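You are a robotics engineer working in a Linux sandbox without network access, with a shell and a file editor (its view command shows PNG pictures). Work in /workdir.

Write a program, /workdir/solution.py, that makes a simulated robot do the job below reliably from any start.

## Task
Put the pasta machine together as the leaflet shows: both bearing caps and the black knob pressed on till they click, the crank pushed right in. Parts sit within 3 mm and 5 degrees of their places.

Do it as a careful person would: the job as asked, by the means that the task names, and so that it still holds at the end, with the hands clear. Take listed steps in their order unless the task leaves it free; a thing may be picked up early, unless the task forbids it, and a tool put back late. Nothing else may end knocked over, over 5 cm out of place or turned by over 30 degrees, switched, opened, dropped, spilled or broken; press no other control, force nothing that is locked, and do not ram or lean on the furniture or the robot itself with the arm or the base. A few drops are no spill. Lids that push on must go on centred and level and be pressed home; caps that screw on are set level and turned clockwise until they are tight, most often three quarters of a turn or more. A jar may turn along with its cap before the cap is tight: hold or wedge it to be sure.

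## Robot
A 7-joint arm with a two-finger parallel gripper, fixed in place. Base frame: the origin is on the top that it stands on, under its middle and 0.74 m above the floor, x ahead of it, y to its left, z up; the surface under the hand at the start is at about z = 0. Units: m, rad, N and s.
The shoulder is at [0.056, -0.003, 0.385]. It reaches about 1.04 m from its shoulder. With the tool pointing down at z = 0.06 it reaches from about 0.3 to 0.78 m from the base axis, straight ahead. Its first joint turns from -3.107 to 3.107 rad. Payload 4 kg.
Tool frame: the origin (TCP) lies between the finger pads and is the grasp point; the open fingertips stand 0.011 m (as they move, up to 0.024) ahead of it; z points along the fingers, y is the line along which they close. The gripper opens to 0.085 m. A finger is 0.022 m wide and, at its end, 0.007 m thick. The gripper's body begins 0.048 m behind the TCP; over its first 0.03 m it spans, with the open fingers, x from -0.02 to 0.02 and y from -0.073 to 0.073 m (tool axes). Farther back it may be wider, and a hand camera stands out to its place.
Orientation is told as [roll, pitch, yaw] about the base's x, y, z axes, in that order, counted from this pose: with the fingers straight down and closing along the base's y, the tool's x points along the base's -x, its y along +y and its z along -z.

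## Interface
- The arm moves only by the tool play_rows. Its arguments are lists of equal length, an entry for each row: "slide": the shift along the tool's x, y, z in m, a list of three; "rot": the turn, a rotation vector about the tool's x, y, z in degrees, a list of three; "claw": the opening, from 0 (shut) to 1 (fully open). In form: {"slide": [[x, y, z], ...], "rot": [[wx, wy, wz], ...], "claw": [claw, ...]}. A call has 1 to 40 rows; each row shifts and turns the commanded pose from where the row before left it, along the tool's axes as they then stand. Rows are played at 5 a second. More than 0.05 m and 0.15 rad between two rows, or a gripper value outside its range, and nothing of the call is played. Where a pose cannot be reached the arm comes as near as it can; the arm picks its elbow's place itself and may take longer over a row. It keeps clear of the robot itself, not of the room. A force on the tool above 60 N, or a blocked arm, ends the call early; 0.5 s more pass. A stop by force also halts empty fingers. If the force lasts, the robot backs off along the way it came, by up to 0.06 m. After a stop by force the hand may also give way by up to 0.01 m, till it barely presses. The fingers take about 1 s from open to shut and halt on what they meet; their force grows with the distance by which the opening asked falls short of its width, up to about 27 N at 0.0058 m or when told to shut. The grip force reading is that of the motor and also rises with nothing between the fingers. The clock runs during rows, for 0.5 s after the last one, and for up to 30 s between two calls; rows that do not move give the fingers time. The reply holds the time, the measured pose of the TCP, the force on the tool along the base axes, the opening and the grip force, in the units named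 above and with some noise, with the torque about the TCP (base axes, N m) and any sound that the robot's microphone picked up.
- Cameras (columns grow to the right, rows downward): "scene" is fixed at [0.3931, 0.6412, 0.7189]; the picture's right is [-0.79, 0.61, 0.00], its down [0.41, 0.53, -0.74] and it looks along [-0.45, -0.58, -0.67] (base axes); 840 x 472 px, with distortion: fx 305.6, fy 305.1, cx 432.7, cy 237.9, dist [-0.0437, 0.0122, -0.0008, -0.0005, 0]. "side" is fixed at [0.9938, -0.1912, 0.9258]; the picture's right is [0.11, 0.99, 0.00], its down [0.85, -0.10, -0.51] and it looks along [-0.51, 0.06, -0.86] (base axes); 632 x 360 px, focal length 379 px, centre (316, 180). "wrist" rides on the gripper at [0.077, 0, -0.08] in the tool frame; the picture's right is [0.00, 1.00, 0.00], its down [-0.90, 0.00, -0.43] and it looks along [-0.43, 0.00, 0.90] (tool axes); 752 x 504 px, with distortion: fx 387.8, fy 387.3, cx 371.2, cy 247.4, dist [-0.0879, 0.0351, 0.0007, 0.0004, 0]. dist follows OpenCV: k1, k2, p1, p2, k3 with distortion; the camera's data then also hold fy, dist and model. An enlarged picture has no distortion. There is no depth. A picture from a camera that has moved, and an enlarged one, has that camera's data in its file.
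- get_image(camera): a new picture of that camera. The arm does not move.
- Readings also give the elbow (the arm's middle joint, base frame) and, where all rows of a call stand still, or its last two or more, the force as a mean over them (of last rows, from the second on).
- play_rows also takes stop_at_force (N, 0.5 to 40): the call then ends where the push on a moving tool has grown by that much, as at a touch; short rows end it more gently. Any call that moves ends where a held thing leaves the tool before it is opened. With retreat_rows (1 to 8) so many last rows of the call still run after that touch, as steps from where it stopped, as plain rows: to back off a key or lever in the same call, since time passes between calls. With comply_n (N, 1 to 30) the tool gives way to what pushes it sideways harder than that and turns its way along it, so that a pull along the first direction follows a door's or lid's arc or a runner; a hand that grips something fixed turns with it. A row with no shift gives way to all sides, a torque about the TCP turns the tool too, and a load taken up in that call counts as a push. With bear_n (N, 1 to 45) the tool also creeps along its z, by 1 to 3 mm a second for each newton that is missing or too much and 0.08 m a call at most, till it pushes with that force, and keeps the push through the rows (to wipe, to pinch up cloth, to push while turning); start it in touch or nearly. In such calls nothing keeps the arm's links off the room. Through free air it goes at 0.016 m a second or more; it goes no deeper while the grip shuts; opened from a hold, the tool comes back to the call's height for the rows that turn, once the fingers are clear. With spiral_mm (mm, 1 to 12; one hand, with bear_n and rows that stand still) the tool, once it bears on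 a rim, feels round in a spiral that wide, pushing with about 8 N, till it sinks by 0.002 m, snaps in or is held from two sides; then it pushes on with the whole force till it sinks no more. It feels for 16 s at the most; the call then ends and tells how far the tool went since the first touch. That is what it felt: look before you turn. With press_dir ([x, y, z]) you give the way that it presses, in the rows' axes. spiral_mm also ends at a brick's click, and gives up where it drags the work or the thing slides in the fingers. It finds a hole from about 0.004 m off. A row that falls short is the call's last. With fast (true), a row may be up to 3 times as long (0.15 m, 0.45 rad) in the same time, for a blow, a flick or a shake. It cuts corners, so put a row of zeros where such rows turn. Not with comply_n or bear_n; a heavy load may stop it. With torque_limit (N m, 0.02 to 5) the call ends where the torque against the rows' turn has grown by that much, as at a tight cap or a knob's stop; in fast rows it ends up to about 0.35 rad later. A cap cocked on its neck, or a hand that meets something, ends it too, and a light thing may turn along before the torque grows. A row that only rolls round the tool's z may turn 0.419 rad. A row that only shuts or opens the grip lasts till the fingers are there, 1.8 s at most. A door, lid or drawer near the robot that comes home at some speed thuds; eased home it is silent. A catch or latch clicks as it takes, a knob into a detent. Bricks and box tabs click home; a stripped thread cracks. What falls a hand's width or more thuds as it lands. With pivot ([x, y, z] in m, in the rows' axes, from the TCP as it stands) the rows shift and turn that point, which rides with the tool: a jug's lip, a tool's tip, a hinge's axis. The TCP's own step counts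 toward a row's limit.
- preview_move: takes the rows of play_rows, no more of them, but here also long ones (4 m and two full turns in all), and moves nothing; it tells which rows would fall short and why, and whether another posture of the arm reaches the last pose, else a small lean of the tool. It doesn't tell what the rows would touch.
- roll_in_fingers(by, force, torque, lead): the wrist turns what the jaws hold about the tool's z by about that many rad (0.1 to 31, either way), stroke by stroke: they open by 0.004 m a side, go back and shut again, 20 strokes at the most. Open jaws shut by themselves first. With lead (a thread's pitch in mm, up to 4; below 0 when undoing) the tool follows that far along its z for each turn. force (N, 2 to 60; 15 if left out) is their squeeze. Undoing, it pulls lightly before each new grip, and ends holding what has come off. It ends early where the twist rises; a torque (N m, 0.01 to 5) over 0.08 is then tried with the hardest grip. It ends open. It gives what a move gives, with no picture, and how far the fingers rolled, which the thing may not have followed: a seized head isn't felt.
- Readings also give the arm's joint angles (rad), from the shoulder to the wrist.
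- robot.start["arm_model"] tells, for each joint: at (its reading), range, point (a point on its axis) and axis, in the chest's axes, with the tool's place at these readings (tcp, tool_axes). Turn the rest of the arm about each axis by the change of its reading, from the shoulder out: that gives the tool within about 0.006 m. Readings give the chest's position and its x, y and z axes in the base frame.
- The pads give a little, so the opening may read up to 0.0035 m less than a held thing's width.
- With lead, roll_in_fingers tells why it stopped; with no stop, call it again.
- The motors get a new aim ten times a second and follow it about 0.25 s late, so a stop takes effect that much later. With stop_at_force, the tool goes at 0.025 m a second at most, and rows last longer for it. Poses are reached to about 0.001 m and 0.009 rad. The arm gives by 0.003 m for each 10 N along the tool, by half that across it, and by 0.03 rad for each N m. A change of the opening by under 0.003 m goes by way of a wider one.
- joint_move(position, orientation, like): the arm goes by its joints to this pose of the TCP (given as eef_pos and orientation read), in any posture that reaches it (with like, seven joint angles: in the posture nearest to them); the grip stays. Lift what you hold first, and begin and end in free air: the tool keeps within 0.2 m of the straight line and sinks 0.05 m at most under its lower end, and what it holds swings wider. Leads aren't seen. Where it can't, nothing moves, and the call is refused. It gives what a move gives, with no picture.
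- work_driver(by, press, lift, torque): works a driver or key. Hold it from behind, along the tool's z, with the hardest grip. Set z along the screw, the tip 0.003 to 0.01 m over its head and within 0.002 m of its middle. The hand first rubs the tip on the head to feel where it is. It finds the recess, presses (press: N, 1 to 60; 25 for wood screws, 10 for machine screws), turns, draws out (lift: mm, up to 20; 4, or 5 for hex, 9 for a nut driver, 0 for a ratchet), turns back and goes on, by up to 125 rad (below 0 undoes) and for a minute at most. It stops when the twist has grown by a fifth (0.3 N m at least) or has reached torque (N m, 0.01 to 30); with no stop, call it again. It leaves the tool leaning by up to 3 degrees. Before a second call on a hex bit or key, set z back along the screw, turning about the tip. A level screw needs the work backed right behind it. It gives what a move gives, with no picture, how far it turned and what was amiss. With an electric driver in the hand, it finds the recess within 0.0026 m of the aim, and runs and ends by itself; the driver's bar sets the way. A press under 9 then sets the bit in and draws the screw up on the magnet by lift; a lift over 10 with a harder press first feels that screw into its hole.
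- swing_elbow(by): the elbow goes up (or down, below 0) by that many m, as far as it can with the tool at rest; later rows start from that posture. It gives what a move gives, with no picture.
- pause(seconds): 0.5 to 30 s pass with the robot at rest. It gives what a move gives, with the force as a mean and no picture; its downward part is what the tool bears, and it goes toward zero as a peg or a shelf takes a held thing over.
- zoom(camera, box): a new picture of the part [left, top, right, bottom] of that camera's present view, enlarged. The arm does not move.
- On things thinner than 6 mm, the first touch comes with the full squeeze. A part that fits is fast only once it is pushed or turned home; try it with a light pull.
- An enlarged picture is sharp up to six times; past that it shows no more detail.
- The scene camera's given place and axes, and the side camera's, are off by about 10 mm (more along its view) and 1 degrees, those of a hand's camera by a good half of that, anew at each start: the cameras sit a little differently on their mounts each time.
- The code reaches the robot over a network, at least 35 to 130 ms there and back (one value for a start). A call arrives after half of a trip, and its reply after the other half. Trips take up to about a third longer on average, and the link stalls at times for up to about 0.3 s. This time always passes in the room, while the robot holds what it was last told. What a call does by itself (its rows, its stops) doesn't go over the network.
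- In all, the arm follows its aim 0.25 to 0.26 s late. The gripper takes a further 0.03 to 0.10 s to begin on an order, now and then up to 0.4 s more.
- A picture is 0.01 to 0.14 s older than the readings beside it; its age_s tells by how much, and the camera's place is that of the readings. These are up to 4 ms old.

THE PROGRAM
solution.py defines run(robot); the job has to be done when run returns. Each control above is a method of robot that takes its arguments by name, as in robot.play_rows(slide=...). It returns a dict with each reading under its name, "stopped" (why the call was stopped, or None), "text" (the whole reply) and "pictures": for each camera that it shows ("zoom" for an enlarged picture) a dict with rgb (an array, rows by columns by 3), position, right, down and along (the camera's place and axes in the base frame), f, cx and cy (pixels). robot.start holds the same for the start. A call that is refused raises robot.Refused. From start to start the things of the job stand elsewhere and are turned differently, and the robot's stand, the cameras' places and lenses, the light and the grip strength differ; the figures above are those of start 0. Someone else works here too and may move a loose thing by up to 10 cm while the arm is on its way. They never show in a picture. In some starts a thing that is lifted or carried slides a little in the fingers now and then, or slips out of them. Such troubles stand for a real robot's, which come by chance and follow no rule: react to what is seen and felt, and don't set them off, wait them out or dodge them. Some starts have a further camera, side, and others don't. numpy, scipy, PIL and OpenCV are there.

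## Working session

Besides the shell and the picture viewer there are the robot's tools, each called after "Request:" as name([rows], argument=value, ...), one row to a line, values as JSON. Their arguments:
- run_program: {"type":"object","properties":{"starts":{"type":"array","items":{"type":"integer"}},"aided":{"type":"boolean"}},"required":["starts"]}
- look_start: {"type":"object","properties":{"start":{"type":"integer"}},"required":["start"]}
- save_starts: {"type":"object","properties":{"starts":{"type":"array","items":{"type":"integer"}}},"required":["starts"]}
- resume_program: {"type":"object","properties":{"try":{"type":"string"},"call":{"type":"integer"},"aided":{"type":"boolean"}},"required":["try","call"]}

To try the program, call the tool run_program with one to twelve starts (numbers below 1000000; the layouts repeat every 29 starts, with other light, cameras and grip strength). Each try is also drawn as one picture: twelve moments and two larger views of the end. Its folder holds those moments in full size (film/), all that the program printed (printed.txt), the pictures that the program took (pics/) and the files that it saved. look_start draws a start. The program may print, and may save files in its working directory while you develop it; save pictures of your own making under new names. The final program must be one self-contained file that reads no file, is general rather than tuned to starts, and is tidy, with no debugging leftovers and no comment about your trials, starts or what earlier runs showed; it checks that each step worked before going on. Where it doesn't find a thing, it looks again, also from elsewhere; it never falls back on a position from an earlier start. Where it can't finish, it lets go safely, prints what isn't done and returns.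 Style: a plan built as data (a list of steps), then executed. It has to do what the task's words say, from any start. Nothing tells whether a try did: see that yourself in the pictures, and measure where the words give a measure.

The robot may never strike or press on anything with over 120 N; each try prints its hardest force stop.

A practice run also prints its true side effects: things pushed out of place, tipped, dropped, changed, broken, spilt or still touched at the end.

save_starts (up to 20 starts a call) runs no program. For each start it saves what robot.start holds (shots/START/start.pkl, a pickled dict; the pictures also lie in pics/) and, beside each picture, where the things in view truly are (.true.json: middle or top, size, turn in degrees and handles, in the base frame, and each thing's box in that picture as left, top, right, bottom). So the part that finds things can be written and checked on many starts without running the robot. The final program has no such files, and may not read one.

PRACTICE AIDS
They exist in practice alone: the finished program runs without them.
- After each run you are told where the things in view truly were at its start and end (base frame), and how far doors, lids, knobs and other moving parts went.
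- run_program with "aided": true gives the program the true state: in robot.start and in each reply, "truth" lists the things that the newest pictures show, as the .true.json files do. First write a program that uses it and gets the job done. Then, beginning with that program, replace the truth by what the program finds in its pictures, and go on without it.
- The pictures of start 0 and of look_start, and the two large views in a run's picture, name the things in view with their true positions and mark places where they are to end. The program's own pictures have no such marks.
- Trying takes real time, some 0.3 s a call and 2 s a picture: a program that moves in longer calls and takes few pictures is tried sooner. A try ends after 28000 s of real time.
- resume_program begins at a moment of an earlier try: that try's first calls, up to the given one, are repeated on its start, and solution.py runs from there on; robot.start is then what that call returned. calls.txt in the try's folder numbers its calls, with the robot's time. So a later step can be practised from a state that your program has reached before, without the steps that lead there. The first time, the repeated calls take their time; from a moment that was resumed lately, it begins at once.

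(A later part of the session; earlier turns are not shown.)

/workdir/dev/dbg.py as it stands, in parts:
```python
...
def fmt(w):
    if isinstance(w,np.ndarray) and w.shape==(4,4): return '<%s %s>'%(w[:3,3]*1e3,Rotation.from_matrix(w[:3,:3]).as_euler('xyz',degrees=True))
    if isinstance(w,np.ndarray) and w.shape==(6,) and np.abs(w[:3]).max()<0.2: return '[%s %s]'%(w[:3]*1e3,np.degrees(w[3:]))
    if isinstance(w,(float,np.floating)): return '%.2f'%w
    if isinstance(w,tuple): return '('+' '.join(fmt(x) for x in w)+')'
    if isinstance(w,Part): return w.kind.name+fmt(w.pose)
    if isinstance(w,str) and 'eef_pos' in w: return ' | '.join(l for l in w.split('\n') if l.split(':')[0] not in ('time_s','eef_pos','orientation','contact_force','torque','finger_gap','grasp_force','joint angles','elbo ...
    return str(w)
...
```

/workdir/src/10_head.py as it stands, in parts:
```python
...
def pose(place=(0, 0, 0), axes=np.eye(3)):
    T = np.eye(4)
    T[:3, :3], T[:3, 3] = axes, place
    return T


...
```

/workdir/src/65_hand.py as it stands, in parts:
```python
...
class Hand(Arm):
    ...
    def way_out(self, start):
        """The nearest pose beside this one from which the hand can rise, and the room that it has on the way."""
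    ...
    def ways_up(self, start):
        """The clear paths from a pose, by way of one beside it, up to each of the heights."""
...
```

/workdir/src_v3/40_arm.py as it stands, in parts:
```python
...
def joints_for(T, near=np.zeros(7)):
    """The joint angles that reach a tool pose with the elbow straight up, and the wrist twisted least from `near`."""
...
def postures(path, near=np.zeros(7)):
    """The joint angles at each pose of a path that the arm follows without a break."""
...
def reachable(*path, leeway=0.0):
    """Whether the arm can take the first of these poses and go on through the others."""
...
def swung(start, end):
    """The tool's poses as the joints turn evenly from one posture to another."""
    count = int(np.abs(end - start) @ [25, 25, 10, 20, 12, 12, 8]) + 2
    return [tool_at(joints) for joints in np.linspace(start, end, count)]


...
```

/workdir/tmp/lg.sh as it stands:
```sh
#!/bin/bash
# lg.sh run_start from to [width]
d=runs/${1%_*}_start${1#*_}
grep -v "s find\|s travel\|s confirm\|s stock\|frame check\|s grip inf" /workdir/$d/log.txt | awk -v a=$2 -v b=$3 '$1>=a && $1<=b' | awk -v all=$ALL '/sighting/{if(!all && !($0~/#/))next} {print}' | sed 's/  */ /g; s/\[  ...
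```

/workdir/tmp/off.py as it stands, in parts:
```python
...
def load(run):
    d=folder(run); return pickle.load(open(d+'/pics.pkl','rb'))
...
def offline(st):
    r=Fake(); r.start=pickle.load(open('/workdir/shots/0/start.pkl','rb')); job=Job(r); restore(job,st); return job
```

```bash
cd /workdir && tmp/lg.sh 034_296 360 480 260
```

```text
 368 521s local [[-0. 0.13 -0.] [-0. 0. 0.]] 0.91
 368 521s seated hopper lid<[434.65 179.82 152.08] [0.2 -0.1 179.97]> #82 #83 0.96 [[0.26 0.22 -0.02] [0.2 -0.09 -0.01]]
 368 521s STEP noodle attachment onto the front pins
 368 521s grip 4.89 7.03 <[-5.89 -0. 53.19] [180. 20. 180.]> [0.5 0.88 0. 2.42 -1.13 0.26 0.42] [0.63 1.07 0. 1.23 0.05 1.32 -0.71]
 372 526s look noodle attachment<[192.03 157.57 -0.03] [-0.01 -0.05 166.85]> #84 0.76 [[0.11 -0.32 -0.03] [0.02 0.05 -0.04]]
 377 531s look noodle attachment<[191.78 157.51 -0.16] [-0.01 -0.14 166.97]> #85 0.82 [[-0.21 -0.07 -0.13] [0.02 0.09 0.12]]
 380 536s closed 48.00 36.90 [3.0, -0.7, 0.2] [[0.04 -0.07 0.] [-0.12 0.15 0.01]] [0.36 0.89 -0.19 2.42 -0.64 0.14 -0.08]
 381 540s draw out [0.48 -0.74 0.47] 45 False [0.7, 0.0, -5.4] 11.72
 382 540s held noodle attachment<[213.22 124.17 20.95] [-0.18 -0.18 167.]> #86 0.89 [[0.25 0.01 0.] [0.13 -0.09 -0.14]] 48.00 [0.7, 0.0, -5.4]
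 387 554s held noodle attachment<[436.14 242.05 69.3] [18.76 -0.23 179.57]> #87 0.87 [[1.9 0.05 4.41] [0.11 -0.23 0.13]] 48.00 [0.6, -0.2, -4.4]
 387 554s local [[-0.09 0.41 0.05] [0.02 -0.01 -0.01]] 0.96
 389 556s held noodle attachment<[435.46 243.49 63.44] [19.23 0.21 -179.91]> #88 0.88 [[0.02 -0.22 -0.02] [-0.12 0.01 0.07]] 48.00 [-0.2, 0.6, -4.8]
 395 561s held noodle attachment<[435.35 243.44 55.61] [19.12 -0.1 179.96]> #89 0.89 [[0. 0.1 -0.06] [-0.04 -0.03 -0.02]] 48.00 [-0.8, 1.5, -5.0]
 395 561s entered 6 [[-0.43 0.54 2.18] [0.12 -0.09 0.02]] 
 397 563s held noodle attachment<[435.18 243.3 54.74] [19.14 -0.15 179.95]> #90 0.88 [[-0.05 0.16 -0.06] [-0.04 -0.03 -0.05]] 48.00 [0.8, 0.1, -2.7]
 397 563s down [[-0.26 0.39 1.31] [0.14 -0.14 0.02]] stopped in row 5: TOUCH [0.65 1.06 0.02 1.23 0.04 1.33 -0.71]
 398 564s open 54.60 [0.0, 1.0, 0.0] 
 406 576s local [[0.04 0.03 -0.01] [-0. -0. 0.04]] 0.74
 406 576s seated noodle attachment<[438.4 259.29 40.99] [-2.6 0.34 -179.84]> #91 #92 0.60 [[-3.48 -7.26 1.09] [-2.6 0.35 0.19]]
 406 576s TROUBLE there is no room to press on it 
 418 600s local [[0.15 0.2 0.] [-0. 0. 0.01]] 0.75
 418 600s seated noodle attachment<[438. 261.42 43.05] [-6.31 0.17 -179.93]> #93 #94 0.54 [[-3.08 -9.39 3.15] [-6.31 0.18 0.11]]
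 418 600s TROUBLE it is not to be seen at its place 
 443 649s sighting noodle attachment<[435.04 243.38 54.8] [-19.47 -0.07 -0.03]> 571.36 0.59 -2.00 #95 #96
 461 706s sighting noodle attachment<[435.01 243.58 54.83] [19.1 -0.08 179.93]> 718.20 0.61 -1.93 #97 #98
 461 706s grip 1.78 5.55 <[3.03 -0. 54.2] [180. -10. 180.]> [0.85 0.85 0. 1.74 0.52 0.76 -1.24] [0.85 0.85 0. 1.74 0.52 0.75 -1.24]
 463 737s look noodle attachment<[434.98 243.28 54.83] [19.11 -0.07 179.97]> #99 0.86 [[-0.04 -0.29 -0.] [-0.01 -0.01 0.04]]
 467 740s look noodle attachment<[435.27 243.46 54.93] [19.12 -0.11 179.92]> #100 0.69 [[0.32 0.18 0.1] [-0.01 0.04 -0.05]]
 471 746s closed 48.30 37.30 [0.8, 0.7, 0.9] [[-0.23 -0.02 -0.22] [0.03 -0.53 0.15]] [0.86 0.85 0.03 1.73 0.48 0.76 -1.2]
 472 748s draw out [0. 0. 1.] 45 False [-0.6, 0.1, -5.1] 7.11
 473 748s held noodle attachment<[435.39 243.84 100.2] [19.19 -0.04 -179.99]> #101 0.87 [[-0.21 0.06 0.36] [-0.06 0.1 -0.07]] 48.30 [-0.6, 0.1, -5.1]
 477 753s held noodle attachment<[435.19 242.74 72.96] [19.28 0.04 -179.93]> #102 0.88 [[0.02 0.12 0.11] [-0.08 0.09 -0.04]] 48.30 [-0.4, -0.1, -4.8]
 477 753s local [[0.22 0.78 -0.] [0. 0. -0.08]] 0.96
 479 754s held noodle attachment<[435.81 243.35 63.21] [19.27 0.04 -179.92]> #103 0.87 [[0. -0.02 0.04] [0.01 0.01 -0.02]] 48.30 [-0.6, 0.0, -5.0]
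```

```bash
cd /workdir && ls runs/034_start260 | grep -v "^o[0-9]\|state_" ; cat runs/034_start260/printed.txt; cat tmp/ss.py; grep -h "seated hopper lid" runs/03[234]_*/log.txt | sed 's/.*#[0-9]* #[0-9]* //' | head -50
```

```text
calls.txt
film
film.png
log.txt
pics
pics.pkl
printed.txt
solution.py
381 TROUBLE lid onto the h - it is not where it was
The pasta machine is put together.
import re,glob,collections,sys,numpy as np
D=collections.defaultdict(list)
for f in sorted(glob.glob('runs/0*/log.txt')):
    if int(f[5:8])<int(sys.argv[1]): continue
    for l in open(f):
        m=re.match(r'\s*(\d+) \d+s (held|seated|look) ([a-z ]+)<.*?> (?:#\d+ )+([\d.]+)',l)
        if m: D[m[3],m[2]].append(float(m[4]))
for n in sorted({k[0] for k in D}): print('%18s'%n,*['%s %s'%(w,np.round(np.percentile(D[n,w],[0,10,50]),2)) for w in ('look','held','seated')])
0.90 [[0.5  0.19 1.01] [ 0.43 -0.41 -0.04]]
0.95 [[ 1.35 -0.31  0.12] [ 0.44 -0.01  0.18]]
0.93 [[ 0.16 -0.39 -0.03] [ 0.43 -0.18 -0.17]]
0.93 [[ 1.57  0.83 -0.  ] [ 0.26 -0.1  -0.09]]
0.94 [[-0.14 -0.23 -0.05] [ 0.23 -0.08  0.02]]
0.93 [[ 1.09  0.13 -0.19] [ 0.32 -0.08  0.27]]
0.94 [[ 0.18  0.32 -0.14] [ 0.26 -0.07 -0.09]]
0.94 [[ 0.4  -0.26 -0.2 ] [ 0.21 -0.   -0.04]]
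0.92 [[-0.16 -0.6  -0.07] [ 0.19 -0.19  0.06]]
0.95 [[ 0.24  0.35 -0.05] [ 0.2  -0.03 -0.17]]
0.96 [[0.02 0.13 0.13] [ 0.33 -0.   -0.18]]
0.94 [[-0.78 -0.54  0.58] [ 0.15  0.25 -0.21]]
0.96 [[0.61 0.03 0.65] [-0.01 -0.16  0.13]]
0.94 [[ 0.91  0.17 -0.26] [ 0.44 -0.18 -0.12]]
0.94 [[ 0.97 -0.92  0.28] [ 0.36 -0.1  -0.16]]
0.97 [[0.37 0.13 0.06] [ 0.31 -0.02  0.2 ]]
0.96 [[-1.38  0.29  0.84] [0.01 0.33 0.18]]
0.94 [[-0.8  -0.47  0.76] [ 0.17  0.25 -0.26]]
0.96 [[0.46 0.87 0.62] [0.12 0.32 0.07]]
0.95 [[0.71 0.09 0.71] [ 0.49  0.17 -0.2 ]]
0.95 [[-0.68 -0.88  0.19] [ 0.32 -0.05  0.11]]
0.95 [[0.95 0.26 0.12] [ 0.24 -0.15  0.04]]
0.92 [[ 0.55 -0.01 -0.01] [ 0.63 -0.23 -0.25]]
0.95 [[-0.7  -0.22 -0.24] [ 0.52 -0.23 -0.24]]
0.93 [[ 0.18 -0.38 -0.38] [ 0.28 -0.14  0.34]]
0.96 [[-0.57  0.45  0.1 ] [ 0.45 -0.23 -0.05]]
0.94 [[ 0.39 -0.62  0.07] [ 0.12 -0.21 -0.28]]
0.96 [[ 0.3  -0.61  0.28] [-0.17  0.02 -0.01]]
0.95 [[ 0.6   0.06 -0.18] [ 0.13 -0.08  0.02]]
0.91 [[ 1.67  1.05 -0.04] [ 0.25 -0.05  0.04]]
0.97 [[-0.7  -0.34  0.06] [ 0.2  -0.02  0.31]]
0.96 [[ 0.26  0.22 -0.02] [ 0.2  -0.09 -0.01]]
```

```bash
cd /workdir && grep -h "seated crumb" runs/03[234]_*/log.txt | sed 's/.*#[0-9]* #[0-9]* //' | head -50; echo; grep -h "seated noodle" runs/03[234]_*/log.txt | sed 's/.*#[0-9]* #[0-9]* //' | head -50
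```

```text
0.74 [[-0.05  0.46  1.08] [-0.71 -0.14 -0.17]]
0.86 [[-0.97 -1.45  0.81] [-0.93 -0.5  -0.04]]
0.73 [[-0.03 -1.27  0.61] [-0.97 -0.15  0.25]]
0.68 [[ 0.75 -1.28  0.75] [-0.89 -0.22  0.15]]
0.80 [[-1.87  0.74  0.12] [-0.65 -0.22 -0.02]]
0.75 [[-0.06 -0.38  0.38] [-0.55  0.03  0.03]]
0.66 [[-0.61 -0.11 -1.08] [-0.19  0.32  0.12]]
0.71 [[ 0.58 -0.73 -0.11] [-0.52 -0.02 -0.23]]
0.73 [[-1.28  0.19  0.1 ] [-0.37 -0.09 -0.17]]
0.74 [[0.15 0.42 0.2 ] [-0.6  -0.14 -0.08]]
0.74 [[-0.08 -0.56  0.56] [-0.74 -0.13 -0.12]]
0.78 [[ 0.08 -0.95  0.22] [ 1.08 -0.3   0.08]]
0.71 [[ 0.77 -0.47  0.42] [-0.67 -0.56 -0.59]]
0.75 [[-0.42 -0.68  0.28] [ 0.79 -0.26 -0.09]]
0.83 [[-0.52  0.15  0.62] [-0.21 -0.12 -0.17]]
0.81 [[-0.1  -0.29  0.36] [-0.52  0.04 -0.02]]
0.75 [[ 0.28 -1.06  0.11] [-0.39  0.18  0.03]]
0.71 [[-0.56 -1.45  1.21] [-0.96 -0.39 -0.22]]
0.75 [[ 0.4  -0.71  0.52] [-0.59  0.04  0.11]]
0.75 [[0.49 0.34 0.44] [-0.45 -0.09  0.42]]
0.74 [[ 0.2  -0.79  0.68] [-0.59 -0.13  0.11]]
0.57 [[ 0.04  0.21 -0.36] [-0.28  0.73  0.71]]
0.59 [[ 0.07 -0.17  0.27] [-0.15 -0.35 -0.06]]
0.74 [[-0.8  -0.46  0.47] [-0.5  -0.15  0.38]]
0.80 [[-0.68 -0.88  0.36] [-0.67 -0.12  0.45]]
0.77 [[0.16 0.14 0.66] [-0.73 -0.17  0.  ]]
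0.68 [[-1.33 -0.13 -0.81] [-0.35  0.77  0.52]]
0.77 [[ 0.2  -0.14  0.05] [-0.87 -0.23 -0.46]]
0.68 [[ 0.13 -0.89 -0.05] [-0.63  0.1   0.28]]
0.82 [[-0.78 -0.36  0.53] [-0.48 -0.13 -0.04]]
0.74 [[-0.46 -1.05  1.01] [-0.61 -0.09  0.12]]
0.82 [[ 0.66 -1.08  0.36] [ 1.37 -0.09 -0.  ]]

0.87 [[0.15 0.13 0.2 ] [-0.16 -0.03 -0.02]]
0.88 [[0.38 0.31 0.37] [0.1  0.14 0.05]]
0.85 [[0.33 0.23 0.16] [-0.18 -0.04  0.04]]
0.87 [[0.02 0.15 0.07] [-0.07  0.06  0.06]]
0.85 [[ 0.56  0.16 -0.2 ] [-0.22 -0.16  0.05]]
0.88 [[ 0.19  0.02 -0.18] [-0.22  0.15  0.05]]
0.87 [[-0.88  0.48  0.48] [0.02 0.03 0.07]]
0.89 [[0.06 0.4  0.43] [0.09 0.27 0.19]]
0.82 [[-0.01  0.41 -0.16] [0.47 0.01 0.14]]
0.84 [[-0.4  -0.61 -0.02] [-0.04 -0.02  0.09]]
0.90 [[0.17 0.31 0.05] [-0.15  0.04  0.02]]
0.89 [[-0.47  0.44 -0.24] [-0.09 -0.08  0.01]]
0.84 [[0.3  0.64 0.28] [ 0.09 -0.05 -0.  ]]
0.78 [[ 0.41  0.45 -0.2 ] [0.09 0.19 0.28]]
0.91 [[0.64 0.48 0.49] [0.06 0.05 0.14]]
0.89 [[-0.35  0.24  0.19] [0.06 0.1  0.13]]
0.83 [[0.18 0.34 0.27] [-0.06  0.07  0.16]]
0.82 [[-0.3   0.04 -0.11] [-0.08  0.01  0.1 ]]
0.88 [[-0.05  0.25 -0.05] [-0.18 -0.    0.03]]
0.54 [[-0.14 -8.13  1.13] [-3.37  0.55  0.23]]
0.87 [[-0.1   0.5   0.28] [-0.1  -0.05 -0.03]]
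0.90 [[-0.02  0.33  0.32] [0.   0.03 0.1 ]]
0.81 [[-0.36  0.05  0.4 ] [0.09 0.14 0.09]]
0.83 [[0.36 0.29 0.26] [-0.05 -0.09  0.01]]
0.88 [[0.18 0.17 0.4 ] [-0.01  0.07  0.11]]
0.85 [[ 0.2   0.28 -0.14] [-0.24  0.09  0.1 ]]
0.84 [[0.04 0.38 0.12] [-0.21 -0.08  0.1 ]]
0.86 [[0.32 0.1  0.08] [-0.18 -0.06 -0.  ]]
0.85 [[-0.59  0.26  0.18] [-0.18  0.05  0.05]]
0.84 [[0.3  0.3  0.29] [-0.03  0.2   0.11]]
0.90 [[0.84 0.56 0.29] [-0.03 -0.04 -0.03]]
0.89 [[-0.64  0.12  0.28] [0.09 0.05 0.08]]
0.60 [[-3.48 -7.26  1.09] [-2.6   0.35  0.19]]
0.54 [[-3.08 -9.39  3.15] [-6.31  0.18  0.11]]
0.91 [[-0.21  0.39  0.48] [0.04 0.02 0.1 ]]
```

```bash
cd /workdir && tmp/lg.sh 034_260 335 450 220 | grep -v "sighting\|HEARD"; echo; for r in runs/03[234]_*; do awk '/STEP lid onto/{f=1} /STEP noodle/{f=0} f&&/ down /{d=$0} f&&/seated/{print d; print $0}' $r/log.txt | sed 's/  */ /g; s/\[ /[/g; s/ \]/]/g; s/hopper lid<[^>]*>//; s/stopped.*//' | cut -c1-90 | paste - - ; done | head -40
```

```text
 336 495s look hopper<[594.2 -410.34 -0.47] [0.05 0.04 135.]> #67 0.97 [[-0.43 0.4 -0.39] [-0.04 0. 0.01]]
 340 501s closed 53.70 24.90 [0.2, 0.0, 0.6] [[0.1 -0.62 -0.12] [-0.12 -0.14 0.19]] [-0.62 1.1 0.03 1.27 0.04 0.51 -0.19]
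 342 502s held hopper<[593.99 -409.82 9.84] [0.02 -0.07 134.97]> #68 0.96 [[-0.02 -0.63 -0.01] [0.02 -0.1 0.04]] 53.70 [-0.2, -0.4, -0.2]
 347 512s held hopper<[470.23 -145.27 136.55] [0.31 -0.01 134.66]> #69 0.97 [[0.01 -0.05 0.09] [-0.24 0.06 -0.]] 53.70 [0.1, 0.4, -1.2]
 347 512s local [[-0.08 -0.02 -0.07] [0.01 -0.01 0.05]] 0.94
 349 514s held hopper<[470.11 -146.2 127.64] [0.13 0.02 134.72]> #70 0.96 [[-0.16 0.02 -0.12] [0.19 -0.08 -0.01]] 53.70 [0.7, -0.5, -1.6]
 356 520s held hopper<[470.84 -145.03 120.96] [-0.17 0.25 134.88]> #71 0.95 [[0.15 0.09 0.01] [0.13 0.11 0.03]] 53.70 [0.5, -0.3, 0.6]
 356 520s entered 12 [[-0.42 -0.58 8.11] [-0.18 0.23 -0.08]] 
 359 523s held hopper<[470.63 -144.82 112.48] [0.15 -0.07 135.]> #72 0.95 [[0.05 -0.1 0.2] [-0.15 -0.09 -0.03]] 53.70 [-1.0, -1.3, 0.6]
 359 523s down [[-0.11 -0.59 -0.37] [0.14 -0.09 0.04]] stopped in row 6: TOUCH [-0.2 0.56 0.07 2.12 0.39 0.27 -0.91]
 360 524s open 62.40 [-0.3, -0.4, 0.5] 
 368 535s local [[-0.07 0.04 -0.01] [-0. 0. 0.01]] 0.88
 368 535s seated hopper<[470.38 -144.6 112.93] [0.07 0.08 135.]> #73 #74 0.95 [[0.21 -0.57 0.09] [0.06 0.06 0.04]]
 368 535s STEP lid onto the hopper
 368 535s grip 2.04 18.23 <[1.13 -0. 37.87] [180. -5. 180.]> [0.23 0.86 0. 2.4 -0.42 -0.18 -0.62] [-0.31 0.54 0. 1.94 0.07 0.59 -0.53]
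 372 544s look hopper lid<[353.8 45.67 -0.03] [-0.01 0.01 133.73]> #75 0.93 [[0.56 0.49 -0.03] [-0. -0.02 -0.13]]
 381 556s look hopper lid<[359.61 51.86 -0.03] [-0.01 0.01 134.5]> #76 0.00 [[5.81 6.19 0.] [0. -0. 0.77]]
 381 556s TROUBLE it is not where it was 
 423 649s grip 1.74 18.34 <[2.39 -0. 38.55] [180. -10. 180.]> [0.2 0.88 0. 2.12 -0.54 0.28 2.68] [-0.28 0.51 0. 2.02 0.19 0.47 -0.67]
 426 671s look hopper lid<[381.71 112.41 0.16] [-0.14 -0.02 -45.27]> #81 0.90 [[0.14 0.04 0.03] [-0.01 -0.01 -0.07]]
 432 677s look hopper lid<[381.46 112.35 0.21] [-0.13 -0.01 -45.39]> #82 0.93 [[-0.24 -0.06 0.05] [0.01 0. -0.12]]
 437 683s closed 21.80 24.30 [-0.6, -0.3, 0.3] [[0.05 1.05 -0.75] [-0.32 -0.31 0.41]] [0.16 0.87 -0.06 2.12 -0.41 0.26 2.54]
 439 684s held hopper lid<[382.65 113.43 9.74] [0.02 -0.01 -45.33]> #83 0.96 [[0.07 0.83 0.09] [-0.14 0.01 -0.08]] 21.80 [-0.2, 0.4, -0.5]
 443 699s held hopper lid<[471.32 -144.82 173.87] [0.06 0.12 135.23]> #84 0.95 [[0.09 0.23 0.08] [-0.04 0.01 -0.03]] 21.80 [0.3, -0.4, -0.7]
 443 699s local [[-0.04 -0. -0.] [0. 0. 0.01]] 0.95
 445 701s held hopper lid<[470.33 -145.03 163.56] [0.04 0.17 135.24]> #85 0.95 [[0.13 0.01 0.04] [0.02 0.05 -0.02]] 21.80 [0.8, -0.1, 0.2]

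 415 642s down [[0.56 0.45 1.15] [0.04 -0.33 -0.]] 	 424 654s seated  #83 #84 0.90 [[0.5 0.19 1.01] [0.43 -0.41 -0.04]]
 374 540s down [[-0.98 0.23 -0.1] [-0.16 -0.05 0.29]] [-0.41 0.5 0.03 2.01 0.04 0.54 -0.39	 383 551s seated  #82 #83 0.95 [[1.35 -0.31 0.12] [0.44 -0.01 0.18]]
 370 538s down [[0.43 0.34 0.37] [-0.21 0.04 -0.09]] 	 379 549s seated  #82 #83 0.93 [[0.16 -0.39 -0.03] [0.43 -0.18 -0.17]]
 389 555s down [[-1.22 -0.92 0.35] [-0.13 -0.01 -0.03]] 	 398 566s seated  #82 #83 0.93 [[1.57 0.83 -0.] [0.26 -0.1 -0.09]]
 385 513s down [[0.06 -0.2 -0.09] [-0.17 -0.2 0.01]] [-0.5 0.76 0.02 1.54 -0.1 1.19 -0.21]	 395 527s seated  #83 #84 0.94 [[-0.14 -0.23 -0.05] [0.23 -0.08 0.02]]
 432 646s down [[0.91 0.23 0.06] [0.28 0.1 0.42]] [-0.46 0.59 0.02 1.83 -0.04 0.8 -0.28]	 441 658s seated  #90 #91 0.93 [[1.09 0.13 -0.19] [0.32 -0.08 0.27]]
 444 708s down [[0.15 -0.39 0.5] [-0.25 0.05 -0.02]] 	 453 720s seated  #89 #90 0.94 [[0.18 0.32 -0.14] [0.26 -0.07 -0.09]]
 706 1408s down [[0.22 0.15 -0.] [-0.1 -0.03 0.04]] [-0.41 0.51 0.03 1.99 0.03 0.57 -0.41]	 715 1419s seated  #127 #128 0.94 [[0.4 -0.26 -0.2] [0.21 -0. -0.04]]
 452 686s down [[0.77 -0.7 -0.15] [0.04 -0.46 -0.1]] 	 462 701s seated  #90 #91 0.92 [[-0.16 -0.6 -0.07] [0.19 -0.19 0.06]]
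 582 1102s down [[-0.15 -0.41 0.16] [-0.06 0.05 -0.09]] [-0.4 0.51 0.03 2. 0.03 0.55 -0.38	 591 1114s seated  #108 #109 0.95 [[0.24 0.35 -0.05] [0.2 -0.03 -0.17]]
 360 536s down [[0.38 -0.08 0.43] [-0.1 -0.07 -0.11]] [-0.41 0.5 0.03 2.01 0.04 0.55 -0.39	 369 547s seated  #82 #83 0.96 [[0.02 0.13 0.13] [0.33 -0. -0.18]]
 407 578s down [[-0.94 -0.55 0.83] [0.05 0.27 -0.06]] 	 416 590s seated  #89 #90 0.94 [[-0.78 -0.54 0.58] [0.15 0.25 -0.21]]
 458 707s down [[-0.46 -0.04 0.57] [0.04 0.05 0.14]] 	 467 719s seated  #93 #94 0.96 [[0.61 0.03 0.65] [-0.01 -0.16 0.13]]
 406 583s down [[-0.72 -0.24 -0.15] [-0.03 0.14 0.05]] 	 415 594s seated  #84 #85 0.94 [[0.91 0.17 -0.26] [0.44 -0.18 -0.12]]
 400 589s down [[-0.73 1.01 0.49] [0.19 -0.02 -0.14]] 	 409 600s seated  #86 #87 0.94 [[0.97 -0.92 0.28] [0.36 -0.1 -0.16]]
 386 549s down [[0.3 -0.1 0.15] [-0.03 0.04 0.28]] [-0.38 0.51 0.06 2. 0.01 0.55 -0.44]	 395 560s seated  #84 #85 0.97 [[0.37 0.13 0.06] [0.31 -0.02 0.2]]
 454 685s down [[1.85 -0.24 0.77] [0. -0.33 0.2]] [-0.38 0.52 0.06 1.99 0.02 0.57 -0.45]	 463 696s seated  #91 #92 0.96 [[-1.38 0.29 0.84] [0.01 0.33 0.18]]
 525 810s down [[1.05 0.5 0.65] [0.25 -0.21 -0.03]] 	 534 821s seated  #104 #105 0.94 [[-0.8 -0.47 0.76] [0.17 0.25 -0.26]]
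 446 710s down [[-0.36 -0.76 0.87] [-0.05 -0.38 0.16]] 	 455 721s seated  #88 #89 0.96 [[0.46 0.87 0.62] [0.12 0.32 0.07]]
 459 720s down [[-0.81 -0.07 1.4] [-0.17 -0.19 0.01]] 	 468 731s seated  #94 #95 0.95 [[0.71 0.09 0.71] [0.49 0.17 -0.2]]
 499 844s down [[-0.78 -0.89 0.16] [-0.12 0.04 0.16]] 	 508 855s seated  #93 #94 0.95 [[-0.68 -0.88 0.19] [0.32 -0.05 0.11]]
 436 678s down [[-0.75 -0.39 0.09] [-0.15 0.08 0.14]] 	 445 688s seated  #88 #89 0.95 [[0.95 0.26 0.12] [0.24 -0.15 0.04]]
 382 556s down [[0.1 0.12 0.53] [-0.28 0.03 -0.09]] [-0.41 0.51 0.02 2. 0.05 0.55 -0.41]	 391 568s seated  #82 #83 0.92 [[0.55 -0.01 -0.01] [0.63 -0.23 -0.25]]
 378 584s down [[0.91 0.11 0.48] [0.02 -0.03 -0.07]] 	 387 596s seated  #82 #83 0.95 [[-0.7 -0.22 -0.24] [0.52 -0.23 -0.24]]
 381 547s down [[0.03 -0.03 0.23] [0.21 -0.03 0.46]] 	 390 558s seated  #82 #83 0.93 [[0.18 -0.38 -0.38] [0.28 -0.14 0.34]]
 374 544s down [[0.85 -0.36 0.3] [-0.08 -0.02 0.1]] 	 383 555s seated  #82 #83 0.96 [[-0.57 0.45 0.1] [0.45 -0.23 -0.05]]
 414 709s down [[0.1 0.74 0.73] [0.39 0.04 -0.16]] 	 423 721s seated  #87 #88 0.94 [[0.39 -0.62 0.07] [0.12 -0.21 -0.28]]
 403 638s down [[-0.78 0.22 0.54] [-0.1 0.25 0.06]] 	 413 652s seated  #84 #85 0.96 [[0.3 -0.61 0.28] [-0.17 0.02 -0.01]]
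 397 550s down [[0.37 -0.06 0.61] [0.05 0.07 0.08]] 	 406 562s seated  #84 #85 0.95 [[0.6 0.06 -0.18] [0.13 -0.08 0.02]]
 453 708s down [[1.35 1.1 0.36] [-0.03 0.04 0.18]] [-0.26 0.5 0.03 2.02 0.14 0.48 -0.63]	 462 720s seated  #88 #89 0.91 [[1.67 1.05 -0.04] [0.25 -0.05 0.04]]
 493 823s down [[0.3 0.9 -0.12] [0.18 0.07 0.3]] [0.31 0.87 -0.01 1.38 -0.16 1.39 -0.24]	 503 838s seated  #96 #97 0.97 [[-0.7 -0.34 0.06] [0.2 -0.02 0.31]]
 358 506s down [[0.44 -0.22 0.38] [-0.05 -0.14 -0.06]] 	 368 521s seated  #82 #83 0.96 [[0.26 0.22 -0.02] [0.2 -0.09 -0.01]]
```

```bash
cd /workdir && tmp/lg.sh 034_267 490 680 250; python3 -c "import pyflakes" ; python3 -c "import pycodestyle"; python3 -c "import pylint"; python3 --version
```

```text
 491 821s held hopper lid<[435.1 180.52 154.68] [0.17 -0.16 0.19]> #94 0.95 [[-0.03 -0.1 -0.1] [0.12 -0.06 -0.01]] 21.90 [-0.2, -0.1, -0.1]
 491 821s entered 7 [[0.07 0.52 2.62] [0.17 -0.15 0.19]] 
 493 823s held hopper lid<[435.33 180.9 151.94] [0.18 0.06 0.3]> #95 0.93 [[0.06 0.02 -0.2] [-0.01 -0.11 -0.16]] 21.90 [-1.3, -0.4, 5.0]
 493 823s down [[0.3 0.9 -0.12] [0.18 0.07 0.3]] [0.31 0.87 -0.01 1.38 -0.16 1.39 -0.24]
 494 825s open 29.60 [0.4, -0.8, 0.1] 
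 503 838s local [[-0.11 0.16 -0.] [-0. -0. 0.03]] 0.87
 503 838s seated hopper lid<[435.73 180.34 152.11] [0.2 -0.01 -179.68]> #96 #97 0.97 [[-0.7 -0.34 0.06] [0.2 -0.02 0.31]]
 503 838s STEP noodle attachment onto the front pins
 503 838s grip 4.87 6.12 <[-5.89 -0. 53.19] [180. 20. 180.]> [0.5 0.87 0. 2.42 -1.12 0.26 0.4] [0.63 1.07 0. 1.23 0.05 1.32 -0.71]
 507 844s look noodle attachment<[192.33 157.22 -0.13] [0.02 -0.01 166.94]> #98 0.85 [[-0.77 -0.58 -0.13] [-0.02 0.02 0.03]]
 513 851s look noodle attachment<[191.99 157.33 -0.31] [0.03 -0.07 167.03]> #99 0.83 [[-0.31 0.1 -0.18] [0.01 0.06 0.09]]
 516 856s closed 48.00 24.30 [-0.4, 1.0, 0.0] [[-0.02 0.23 0.08] [-0.12 0.19 0.22]] [0.36 0.89 -0.18 2.42 -0.65 0.14 -0.07]
 517 859s draw out [0.48 -0.74 0.47] 45 False [-0.7, -0.3, -5.4] 11.89
 518 859s held noodle attachment<[213.36 123.66 21.31] [0.13 -0.07 166.93]> #100 0.86 [[0.14 0.27 -0.08] [-0.06 -0. 0.13]] 48.00 [-0.7, -0.3, -5.4]
 519 859s STOPPED stopped in row 13: the held thing left the tool; the commanded pose is now the measured one [0.24 0.12 0.2] [0.45 0.41 0.15 2.3 -0.34 0.78 -0.25]
 519 866s TROUBLE it slipped out of the fingers stopped in row 13: the held thing left the tool; the commanded pose is now the measured one
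 543 915s sighting noodle attachment<[234.07 134.73 0.13] [0.85 0.03 -167.61]> 638.00 0.76 -0.26 #101 #102
 557 969s sighting noodle attachment<[233.95 134.92 0.07] [0.49 0.04 -167.67]> 839.58 0.72 -0.17 #103 #104
 557 969s grip 1.48 18.29 <[4.25 -0. 52.85] [180. -15. 180.]> [0.18 0.85 0. 2.15 -0.39 -0.12 0.22] [0.89 0.85 0. 1.81 0.68 0.69 -1.42]
 557 969s righting noodle attachment<[233.95 134.92 0.07] [0.49 0.04 -167.67]> 768 4.79 3.55 <[18.31 0. 43.59] [180. 10. 180.]> 48 5.05 <[0. 0. 0.] [0. 0. 0.]> 0 <[0. 0. 0.] [0. 0. 0.]>
 559 1005s look noodle attachment<[234.45 134.8 0.24] [0.51 -0. -167.72]> #105 0.90 [[0.52 -0.12 0.17] [-0.03 0.03 -0.05]]
 564 1010s look noodle attachment<[234.44 135.07 0.12] [0.52 -0.09 -167.73]> #106 0.89 [[0.03 0.29 -0.12] [-0.03 0.09 -0.01]]
 568 1016s closed 47.90 23.90 [-0.2, -0.1, 0.2] [[0.18 0.14 -0.39] [0.29 -0.22 0.28]] [0.52 0.88 -0.1 2.48 -0.41 -0.05 0.02]
 569 1023s draw out [-0.22 -0.43 0.88] 45 False [0.3, 0.3, -5.3] 6.38
 570 1023s held noodle attachment<[224.51 116.98 38.51] [0.65 -0.6 -167.89]> #107 0.81 [[-0.27 -0.08 -0.12] [0.04 -0.34 0.29]] 47.90 [0.3, 0.3, -5.3]
 570 1023s grip 4.10 18.29 <[4.25 -0. 52.85] [180. -15. 180.]> [0.18 0.85 0. 2.15 -0.39 -0.12 0.22] [0.89 0.85 0. 1.81 0.68 0.69 -1.42]
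 570 1023s grip 4.04 18.25 <[4.25 -0. 52.85] [180. -15. 180.]> [0.2 0.84 0. 2.28 -0.23 -0.24 0.02] [0.89 0.85 0. 1.81 0.68 0.69 -1.42]
 570 1023s grip 4.09 30.00 <[4.25 -0. 52.85] [180. -15. 180.]> [0.78 0.97 0. 1.64 -0.27 0.74 2.59] [0.89 0.85 0. 1.81 0.68 0.69 -1.42]
 570 1023s grip 4.09 30.00 <[-4.25 0. 52.85] [180. -15. 0.]> [0.78 0.97 0. 1.64 -0.27 0.74 2.59] [0.89 0.85 0. 1.81 0.68 0.69 -1.42]
 570 1023s grip 4.14 11.06 <[1.28 -0. 51.62] [180. -5. 180.]> [0.14 0.9 0. 1.82 0.04 0.33 -0.18] [0.8 0.88 0. 1.67 0.4 0.82 -1.1]
 570 1023s grip 4.10 30.00 <[4.25 -0. 52.85] [180. -15. 180.]> [0.72 1.01 0. 1.53 -0.24 0.82 2.6] [0.89 0.85 0. 1.81 0.68 0.69 -1.42]
 570 1023s grip 4.10 30.00 <[-4.25 0. 52.85] [180. -15. 0.]> [0.72 1.01 0. 1.53 -0.24 0.82 2.6] [0.89 0.85 0. 1.81 0.68 0.69 -1.42]
 570 1023s grip 4.11 21.59 <[4.25 -0. 52.85] [180. -15. 180.]> [0.68 0.98 0. 1.61 -0.23 0.77 2.65] [0.89 0.85 0. 1.81 0.68 0.69 -1.42]
 570 1023s grip 4.39 11.00 <[2.7 -0. 52.32] [180. -10. 180.]> [0.9 0.83 0. 2.45 0.08 -0.31 0.07] [0.85 0.86 0. 1.74 0.53 0.75 -1.24]
 570 1023s grip 4.19 26.62 <[-4.25 0. 52.85] [180. -15. 0.]> [1.06 0.87 0. 2.04 0.28 0.48 -2.89] [0.89 0.85 0. 1.81 0.68 0.69 -1.42]
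 570 1023s grip 4.09 30.00 <[4.25 -0. 52.85] [180. -15. 180.]> [0.84 0.94 0. 1.75 -0.32 0.66 2.58] [0.89 0.85 0. 1.81 0.68 0.69 -1.42]
 570 1023s grip 4.09 30.00 <[-4.25 0. 52.85] [180. -15. 0.]> [0.84 0.94 0. 1.75 -0.32 0.66 2.58] [0.89 0.85 0. 1.81 0.68 0.69 -1.42]
 570 1023s grip 4.12 30.00 <[-4.25 0. 52.85] [180. -15. 0.]> [0.94 0.87 0. 2.02 -0.49 0.46 2.67] [0.89 0.85 0. 1.81 0.68 0.69 -1.42]
 570 1023s grip 4.12 30.00 <[4.25 -0. 52.85] [180. -15. 180.]> [0.94 0.87 0. 2.02 -0.49 0.46 2.67] [0.89 0.85 0. 1.81 0.68 0.69 -1.42]
 570 1023s grip 4.09 30.00 <[4.25 -0. 52.85] [180. -15. 180.]> [0.91 0.91 0. 1.84 -0.38 0.58 2.57] [0.89 0.85 0. 1.81 0.68 0.69 -1.42]
 570 1023s grip 4.09 30.00 <[-4.25 0. 52.85] [180. -15. 0.]> [0.91 0.91 0. 1.84 -0.38 0.58 2.57] [0.89 0.85 0. 1.81 0.68 0.69 -1.42]
 570 1023s grip 4.81 30.00 <[1.28 -0. 51.62] [180. -5. 180.]> [1.04 0.82 0. 2.44 0. -0.2 0.01] [0.8 0.88 0. 1.67 0.4 0.82 -1.1]
 570 1023s grip 4.92 30.00 <[1.28 -0. 51.62] [180. -5. 180.]> [0.99 0.82 0. 2.42 0.28 -0.18 0.31] [0.8 0.88 0. 1.67 0.4 0.82 -1.1]
 570 1023s grip 4.22 30.00 <[-4.25 0. 52.85] [180. -15. 0.]> [1.25 0.85 0. 2.19 0.61 0.34 -2.9] [0.89 0.85 0. 1.81 0.68 0.69 -1.42]
 570 1023s grip 4.37 13.38 <[2.7 -0. 52.32] [180. -10. 180.]> [0.02 0.82 0. 2.32 0.51 -0.17 -0.] [0.85 0.86 0. 1.74 0.53 0.75 -1.24]
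 572 1057s open 60.70 [0.2, -0.2, -0.1] 
 573 1059s TROUBLE there is no place to set it down 
 601 1119s sighting noodle attachment<[223.81 115.18 0.07] [-0.65 0.04 12.13]> 613.44 0.73 -0.24 #108 #109
 617 1183s sighting noodle attachment<[223.76 115.35 0.1] [-0.37 -0.01 12.06]> 796.82 0.70 -0.07 #110 #111
 617 1183s grip 4.10 18.29 <[-4.25 0. 52.85] [180. -15. 0.]> [0.18 0.85 0. 2.15 -0.39 -0.12 0.22] [0.89 0.85 0. 1.81 0.68 0.69 -1.42]
 617 1183s righting noodle attachment<[223.76 115.35 0.1] [-0.37 -0.01 12.06]> 664 14.49 4.06 <[-15.3 0. 46.91] [180. 20. -0.]> 48 0.83 <[0. 0. 0.] [0. 0. 0.]> 0 <[0. 0. 0.] [0. 0. 0.]>
 619 1222s look noodle attachment<[224.28 115.6 0.25] [-0.4 0.05 12.1]> #112 0.80 [[0.54 0.27 0.15] [-0.04 0.05 0.04]]
 624 1227s look noodle attachment<[223.92 115.48 -0.07] [-0.41 0.14 12.07]> #113 0.87 [[-0.33 -0.11 -0.32] [-0.03 0.09 -0.03]]
 627 1232s closed 48.00 23.30 [0.0, 1.2, 0.4] [[0.06 0.59 -0.36] [-0.17 0.03 -0.08]] [0.46 0.89 -0.05 2.38 -0.23 0.22 -0.05]
 629 1233s held noodle attachment<[224.15 115.57 9.51] [-0.59 0.25 12.16]> #114 0.82 [[0.1 0.65 0.07] [-0.2 0. -0.02]] 48.00 [-0.4, -0.6, -3.6]
 629 1233s grip 6.79 18.29 <[-4.25 0. 52.85] [180. -15. 0.]> [0.18 0.85 0. 2.15 -0.39 -0.12 0.22] [0.89 0.85 0. 1.81 0.68 0.69 -1.42]
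 633 1248s STOPPED heard: thud | stopped in row 6: the held thing left the tool; the commanded pose is now the measured one [0.48 0.07 0.08] [0.12 0.97 0.01 1.54 -0.06 0.98 -0.07]
 633 1250s TROUBLE it slipped out of the fingers heard: thud | stopped in row 6: the held thing left the tool; the commanded pose is now the measured one
 658 1300s sighting noodle attachment<[500.59 66.65 -0.01] [0.59 0.04 -179.67]> 579.62 0.69 -0.30 #115 #116
 679 1360s sighting noodle attachment<[500.66 67.37 0.18] [-0.01 -0.08 0.29]> 776.70 0.69 5.07 #117 #118
 679 1360s grip 6.79 15.98 <[-4.25 0. 52.86] [180. -15. 0.]> [0.19 0.85 0. 2.14 -0.4 -0.12 0.22] [0.89 0.85 0. 1.81 0.68 0.69 -1.42]
Python 3.13.15Traceback (most recent call last):
  File "<string>", line 1, in <module>
    import pyflakes
ModuleNotFoundError: No module named 'pyflakes'
Traceback (most recent call last):
  File "<string>", line 1, in <module>
    import pycodestyle
ModuleNotFoundError: No module named 'pycodestyle'
Traceback (most recent call last):
  File "<string>", line 1, in <module>
    import pylint
ModuleNotFoundError: No module named 'pylint'
```

```bash
cd /workdir && cat tmp/off.py; cat tmp/ed.py; cat dev/drop.py; ls dev tmp | head -100
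```

```text
import sys,glob,pickle,os; sys.path.insert(0,'/workdir'); sys.path.insert(0,'/workdir/tmp'); os.chdir('/workdir/tmp')
exec(compile(''.join(open(f).read() for f in sorted(glob.glob('/workdir/src/[1-7]*.py')))+open('/workdir/dev/dbg.py').read(),'/workdir/solution.py','exec'))
def folder(run): return '/workdir/runs/%s_start%s'%(run.split('_')[0],run.split('_')[1].replace('start',''))
def load(run):
    d=folder(run); return pickle.load(open(d+'/pics.pkl','rb'))
def pic(e,mount=None):
    d=dict(e['data']); d['rgb']=cv2.imdecode(d['rgb'],1)
    return Picture(d,e['tool'],e['gap'],e['mount'] if mount is None else mount)
def draw(p,things,others=(),text=''):
    im=(255*(p.rgb[:,:,::-1]/255.)**0.7).astype(np.uint8).copy()
    for shape,T in things:
        with contextlib.suppress(Trouble):
            pts,_,_=outline_in(p,shape,T,others,0.002)
            for q in p.project(pts): cv2.circle(im,tuple((q*16).astype(int)),11,(0,255,0),-1,cv2.LINE_AA,4)
    cv2.putText(im,text,(5,20),0,0.6,(0,255,255),2); return im
def sheet(ims,name='a',cols=2,size=(752,504)):
    ims=[cv2.resize(i,size,interpolation=cv2.INTER_AREA) for i in ims]
    while len(ims)%cols: ims.append(ims[0]*0)
    cv2.imwrite('/workdir/tmp/%s.png'%name,np.vstack([np.hstack(ims[i:i+cols]) for i in range(0,len(ims),cols)]))
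class Fake: pass
def offline(st):
    r=Fake(); r.start=pickle.load(open('/workdir/shots/0/start.pkl','rb')); job=Job(r); restore(job,st); return job
import ast,os
os.chdir('/workdir')
def put(path,name,new,cls=None):
    s=open(path).read(); body=ast.parse(s).body
    if cls: body=[n for n in body if getattr(n,'name','')==cls][0].body
    fn=[n for n in body if getattr(n,'name','')==name][0]
    L=s.split('\n'); L[fn.lineno-1-len(getattr(fn,'decorator_list',[])):fn.end_lineno]=new.strip('\n').split('\n') if new else []
    open(path,'w').write('\n'.join(L))
def sub(path,a,b,count=1):
    s=open(path).read(); assert a in s,a; open(path,'w').write(s.replace(a,b) if count==0 else s.replace(a,b,count))
S,V,A,F,P,J=['src/%s.py'%n for n in ('20_shapes','30_vision','40_arm','50_find','60_plan','70_job')]

import re
SEARCHES=1
SEED=int(re.search(r'start(\d+)',os.getcwd()).group(1)); RND=np.random.default_rng(SEED); ARMED=[0]
ODDS=dict(zip((TRAY,SCRAPER,ROLLER,CAP,HOPPER,LID,NOODLE,CRANK,KNOB),(.35,.35,.35,.35,.45,.45,.45,.45,.45)))
_swing,_travel,_carry,_hunt,_put=Hand.swing,Hand.travel,Job.carry_out,Stocktaker.hunt,Job.put_in
def drop(hand):
    at=carry(inv(hand.bench.frame),Part(hand.held.kind,hand.tool@hand.in_hand).middle)/MM
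    print('%d DROP'%CALLS[0],hand.held.kind.name,np.round(at)); hand.fingers(85); ARMED[0]=0
    raise Slip('forced')
def swing(hand,posture,halvings=2):
    if ARMED[0]==2 and hand.held and halvings==2 and RND.random()<0.85:
        _swing(hand,hand.joints+(posture-hand.joints)*min(1,RND.uniform(0,1.15))); drop(hand)
    _swing(hand,posture,halvings)
def travel(hand,goal):
    _travel(hand,goal)
    if ARMED[0]==2 and hand.held: drop(hand)
def put_in(job,step,seat):
    ARMED[0]*=2; _put(job,step,seat)
def carry_out(job,step):
    ARMED[0]=a=int(RND.random()<ODDS[step.kind]); r=_carry(job,step)
    if a: print('%d ->'%CALLS[0],r or 'ok')
    job.hand.robot.pics[:]=[p for p in job.hand.robot.pics if r]
    return r
HUNTS=[]
def hunt(self,kind):
    robot=self.hand.robot; n=len(robot.pics); st=state(JOB[0]); part=None
    try: part=_hunt(self,kind); return part
    finally:
        ts=[t for p in robot.pics[n:] for t in (p['truth'] or []) if t['name']==kind.name]
        pickle.dump(dict(kind=kind.name,pics=robot.pics[n:],state=st,pose=part and part.pose),open('hunt_%d.pkl'%CALLS[0],'wb'))
        if part and ts:
            t=min(ts,key=lambda t:norm(part.middle-t['centre']))
            print('  hunt n%d'%(len(robot.pics)-n),'err %.0f'%(norm(part.middle-t['centre'])/MM),'tilt %.0f/%s'%(np.degrees(np.arccos(np.clip(part.pose[2,2],-1,1))),t['tilt']),np.round(carry(inv(self.bench.frame),part.middle)/MM))
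        else: print('  hunt',part and fmt(part),'true',{tuple(np.round(carry(inv(self.bench.frame),np.array(t['centre']))/MM).tolist()) for t in ts})
Hand.swing,Hand.travel,Job.carry_out,Stocktaker.hunt,Job.put_in=swing,travel,carry_out,hunt,put_in
_note=note
def note(*w):
    if w[0]=='TROUBLE' and w[1]=='forced': checkpoint(JOB[0],'c%d'%CALLS[0]); w=('forced',)
    _note(*w)
dev:
base.py
data.py
dbg.py
drop.py
e1.py
e2.py
e3.py
fitshape.py
geo.py
o.py
odd.py
r.py
shapes.py
t1.py
t2.py
x1.py
x2.py
x3.py

tmp:
a.png
b.png
b1.py
b2.py
ba.py
c.png
c1.py
c2.py
c3.py
c4.py
cal012.pkl
cap_shape.png
crank_shape.png
d1.py
d1.txt
d2.py
d2.txt
d3.py
dd.py
dry.py
dry0.txt
dry1.txt
dry10.txt
dry11.txt
dry12.txt
dry13.txt
dry14.txt
dry15.txt
dry16.txt
dry17.txt
dry18.txt
dry19.txt
dry2.txt
dry20.txt
dry21.txt
dry22.txt
dry23.txt
dry24.txt
dry25.txt
dry26.txt
dry27.txt
dry28.txt
dry3.txt
dry4.txt
dry5.txt
dry6.txt
dry7.txt
dry8.txt
dry9.txt
e.py
ed.py
err.py
es.py
f1.py
fitparts.py
fitparts2.py
frame_fit.pkl
frame_fit2.pkl
g1.py
g2.py
g3.py
h0.txt
h1.txt
hand.py
he0.pkl
hh.py
hopper_shape.png
hs.py
ht.py
knob_shape.png
l1.txt
l2.txt
lay.py
leaf.png
leaf.py
lg.sh
lid_shape.png
log.txt
m0.png
```

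```bash
cd /workdir && cat > tmp/q1.py <<'EOF'
from off import *
P=load('034_267'); e=[p for p in P if p['call']==570][0]
job=offline(e['state']); h=job.hand; h.tool=e['tool']; h.gap=e['gap']; h.joints=joints_for(h.tool)
print(fmt(h.aim),h.joints,reachable(h.aim), h.room(h.aim))
b,room=h.way_out(h.aim); print(fmt(b),room)
for p in h.ways_up(h.aim): print(len(p),fmt(p[-1]),h.room(p[-1]),postures(p,h.joints)[-1])
goal=pose((0.5,0.06,0.06),h.aim[:3,:3])
for p in h.ways_up(h.aim):
    for d in h.ways_up(goal)[-3:]:
        ac=swung(postures(p,h.joints)[-1],joints_for(d[-1])); print(round(p[-1][2,3],2),round(d[-1][2,3],2),np.round([h.room(T) for T in ac]))
EOF
cd tmp && python3 q1.py
```

```text
<[206.49 112.25  83.12] [179.47  10.09  12.18]> [ 0.56  0.73  0.    2.54 -0.95  0.07  0.6 ] False 6.377706757536044
<[213.56 105.18  83.12] [179.47  10.09  12.18]> 8
3 <[213.56 105.18  83.12] [179.47  10.09  12.18]> 8.35049210126515 [ 0.53  0.73  0.    2.55 -0.95  0.06  0.64]
0.08 0.28 [  8.   2.  -3.  -3.  -5.  -6.  -5.  -6.  -7.  -9. -10.  -8.  -8.  -8.  -8. -10. -10. -11. -11. -10. -11. -12.  -9. -11. -11. -12. -12. -11.  -9.  -7.  -8.  -9. -12.  -9.  -7.  -8.  -4.  -5.  -4.
  -7.  -7.  -4.  -4.  -4.  -7.  -4.  -3.  -5.  -7.  -3.  -1.   1.   7.  13.  20.  26.  30.  30.  30.  30.  30.  30.  30.  30.  30.  30.]
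0.08 0.33 [  8.   2.  -4.  -3.  -6.  -6.  -6.  -9.  -9.  -9.  -8.  -8.  -8.  -8.  -8. -11. -11. -11. -11.  -8.  -6.  -7.  -7.  -9.  -9. -10. -12. -10. -10. -11.  -9.  -7.  -7.  -4.  -4.  -5.  -6.  -7.  -4.
  -4.  -5.  -5.  -5.  -6.  -5.  -4.  -2.   1.   6.   9.   5.   9.  13.  18.  22.  27.  30.  30.  30.  30.  30.  30.  30.  30.  30.  30.  30.  30.  30.  30.]
0.08 0.4 [  8.   2.  -4.  -3.  -5.  -6.  -7.  -9.  -9.  -8.  -8.  -7.  -8.  -7. -11. -11. -10.  -8.  -8. -11. -10. -10. -10.  -8.  -7.  -7.  -6.  -7.  -4.  -5.  -4.  -4.  -4.  -3.  -3.  -3.  -3.  -3.  -1.
  -1.  -1.  -2.  -4.  -2.   3.   5.  10.   5.   3.   7.  12.  17.  22.  28.  30.  30.  30.  30.  30.  30.  30.  30.  30.  30.  30.  30.  30.  30.  30.  30.  30.  30.  30.  30.  30.  30.  30.]
```

```bash
cd /workdir && for r in runs/03[234]_*; do awk '/STEP/{s=$4" "$5" "$6} /heard/{match($0,/heard: [a-z ,]*/); print s" -> "substr($0,RSTART,RLENGTH)}' $r/log.txt; done | sort | uniq -c; python3 tmp/ss.py 32; grep -h "TROUBLE" runs/03[234]_*/printed.txt | sed 's/^[0-9]* //' | sort | uniq -c | sort -rn
```

```text
     32 knob on till -> heard: snap
     32 knob on till -> heard: snap 
     36 left bearing cap -> heard: snap
     28 left bearing cap -> heard: snap 
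      2 left bearing cap -> heard: thud 
      1 lid onto the -> heard: thud
      2 noodle attachment onto -> heard: thud 
     33 right bearing cap -> heard: snap
     31 right bearing cap -> heard: snap 
       bearing cap look [0.   0.81 0.89] held [0.88 0.94 0.98] seated [0.8  0.84 0.91]
             crank look [0.49 0.57 0.69] held [0.22 0.39 0.73] seated [0.55 0.73 0.85]
        crumb tray look [0.   0.65 0.8 ] held [0.76 0.83 0.89] seated [0.57 0.68 0.74]
          gap knob look [0.81 0.85 0.9 ] held [0.76 0.91 0.98] seated [0.79 0.84 0.9 ]
            hopper look [0.84 0.89 0.94] held [0.84 0.9  0.95] seated [0.88 0.89 0.92]
        hopper lid look [0.   0.82 0.92] held [0.83 0.92 0.95] seated [0.9  0.92 0.94]
 noodle attachment look [0.59 0.73 0.81] held [0.74 0.81 0.84] seated [0.54 0.79 0.86]
           scraper look [0.22 0.58 0.65] held [0.4  0.51 0.6 ] seated [0.7  0.72 0.76]
      steel roller look [0.52 0.85 0.93] held [0.52 0.81 0.95] seated [0.77 0.84 0.92]
      3 TROUBLE front scraper  - it slipped out of the fingers
      3 TROUBLE crumb tray bet - it slipped out of the fingers
      2 TROUBLE noodle attachm - it slipped out of the fingers
      2 TROUBLE noodle attachm - it is not to be seen at its place
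      2 TROUBLE lid onto the h - it is not where it was
      2 TROUBLE left bearing c - it slipped out of the fingers
      2 TROUBLE left bearing c - it is not where it was
      2 TROUBLE crumb tray bet - it is not where it was
      2 TROUBLE crank right in - it does not go in
      1 TROUBLE right bearing  - it slipped out of the fingers
      1 TROUBLE right bearing  - it is not where it was
      1 TROUBLE rear scraper i - it slipped out of the fingers
      1 TROUBLE rear scraper i - it does not go in
      1 TROUBLE noodle attachm - there is no room to press on it
      1 TROUBLE noodle attachm - there is no place to set it down
      1 TROUBLE lid onto the h - the fingers did not close on it
      1 TROUBLE lid onto the h - it slipped out of the fingers
      1 TROUBLE hopper onto th - it slipped out of the fingers
      1 TROUBLE front scraper  - it is not where it was
      1 TROUBLE front roller i - it is not where it was
```

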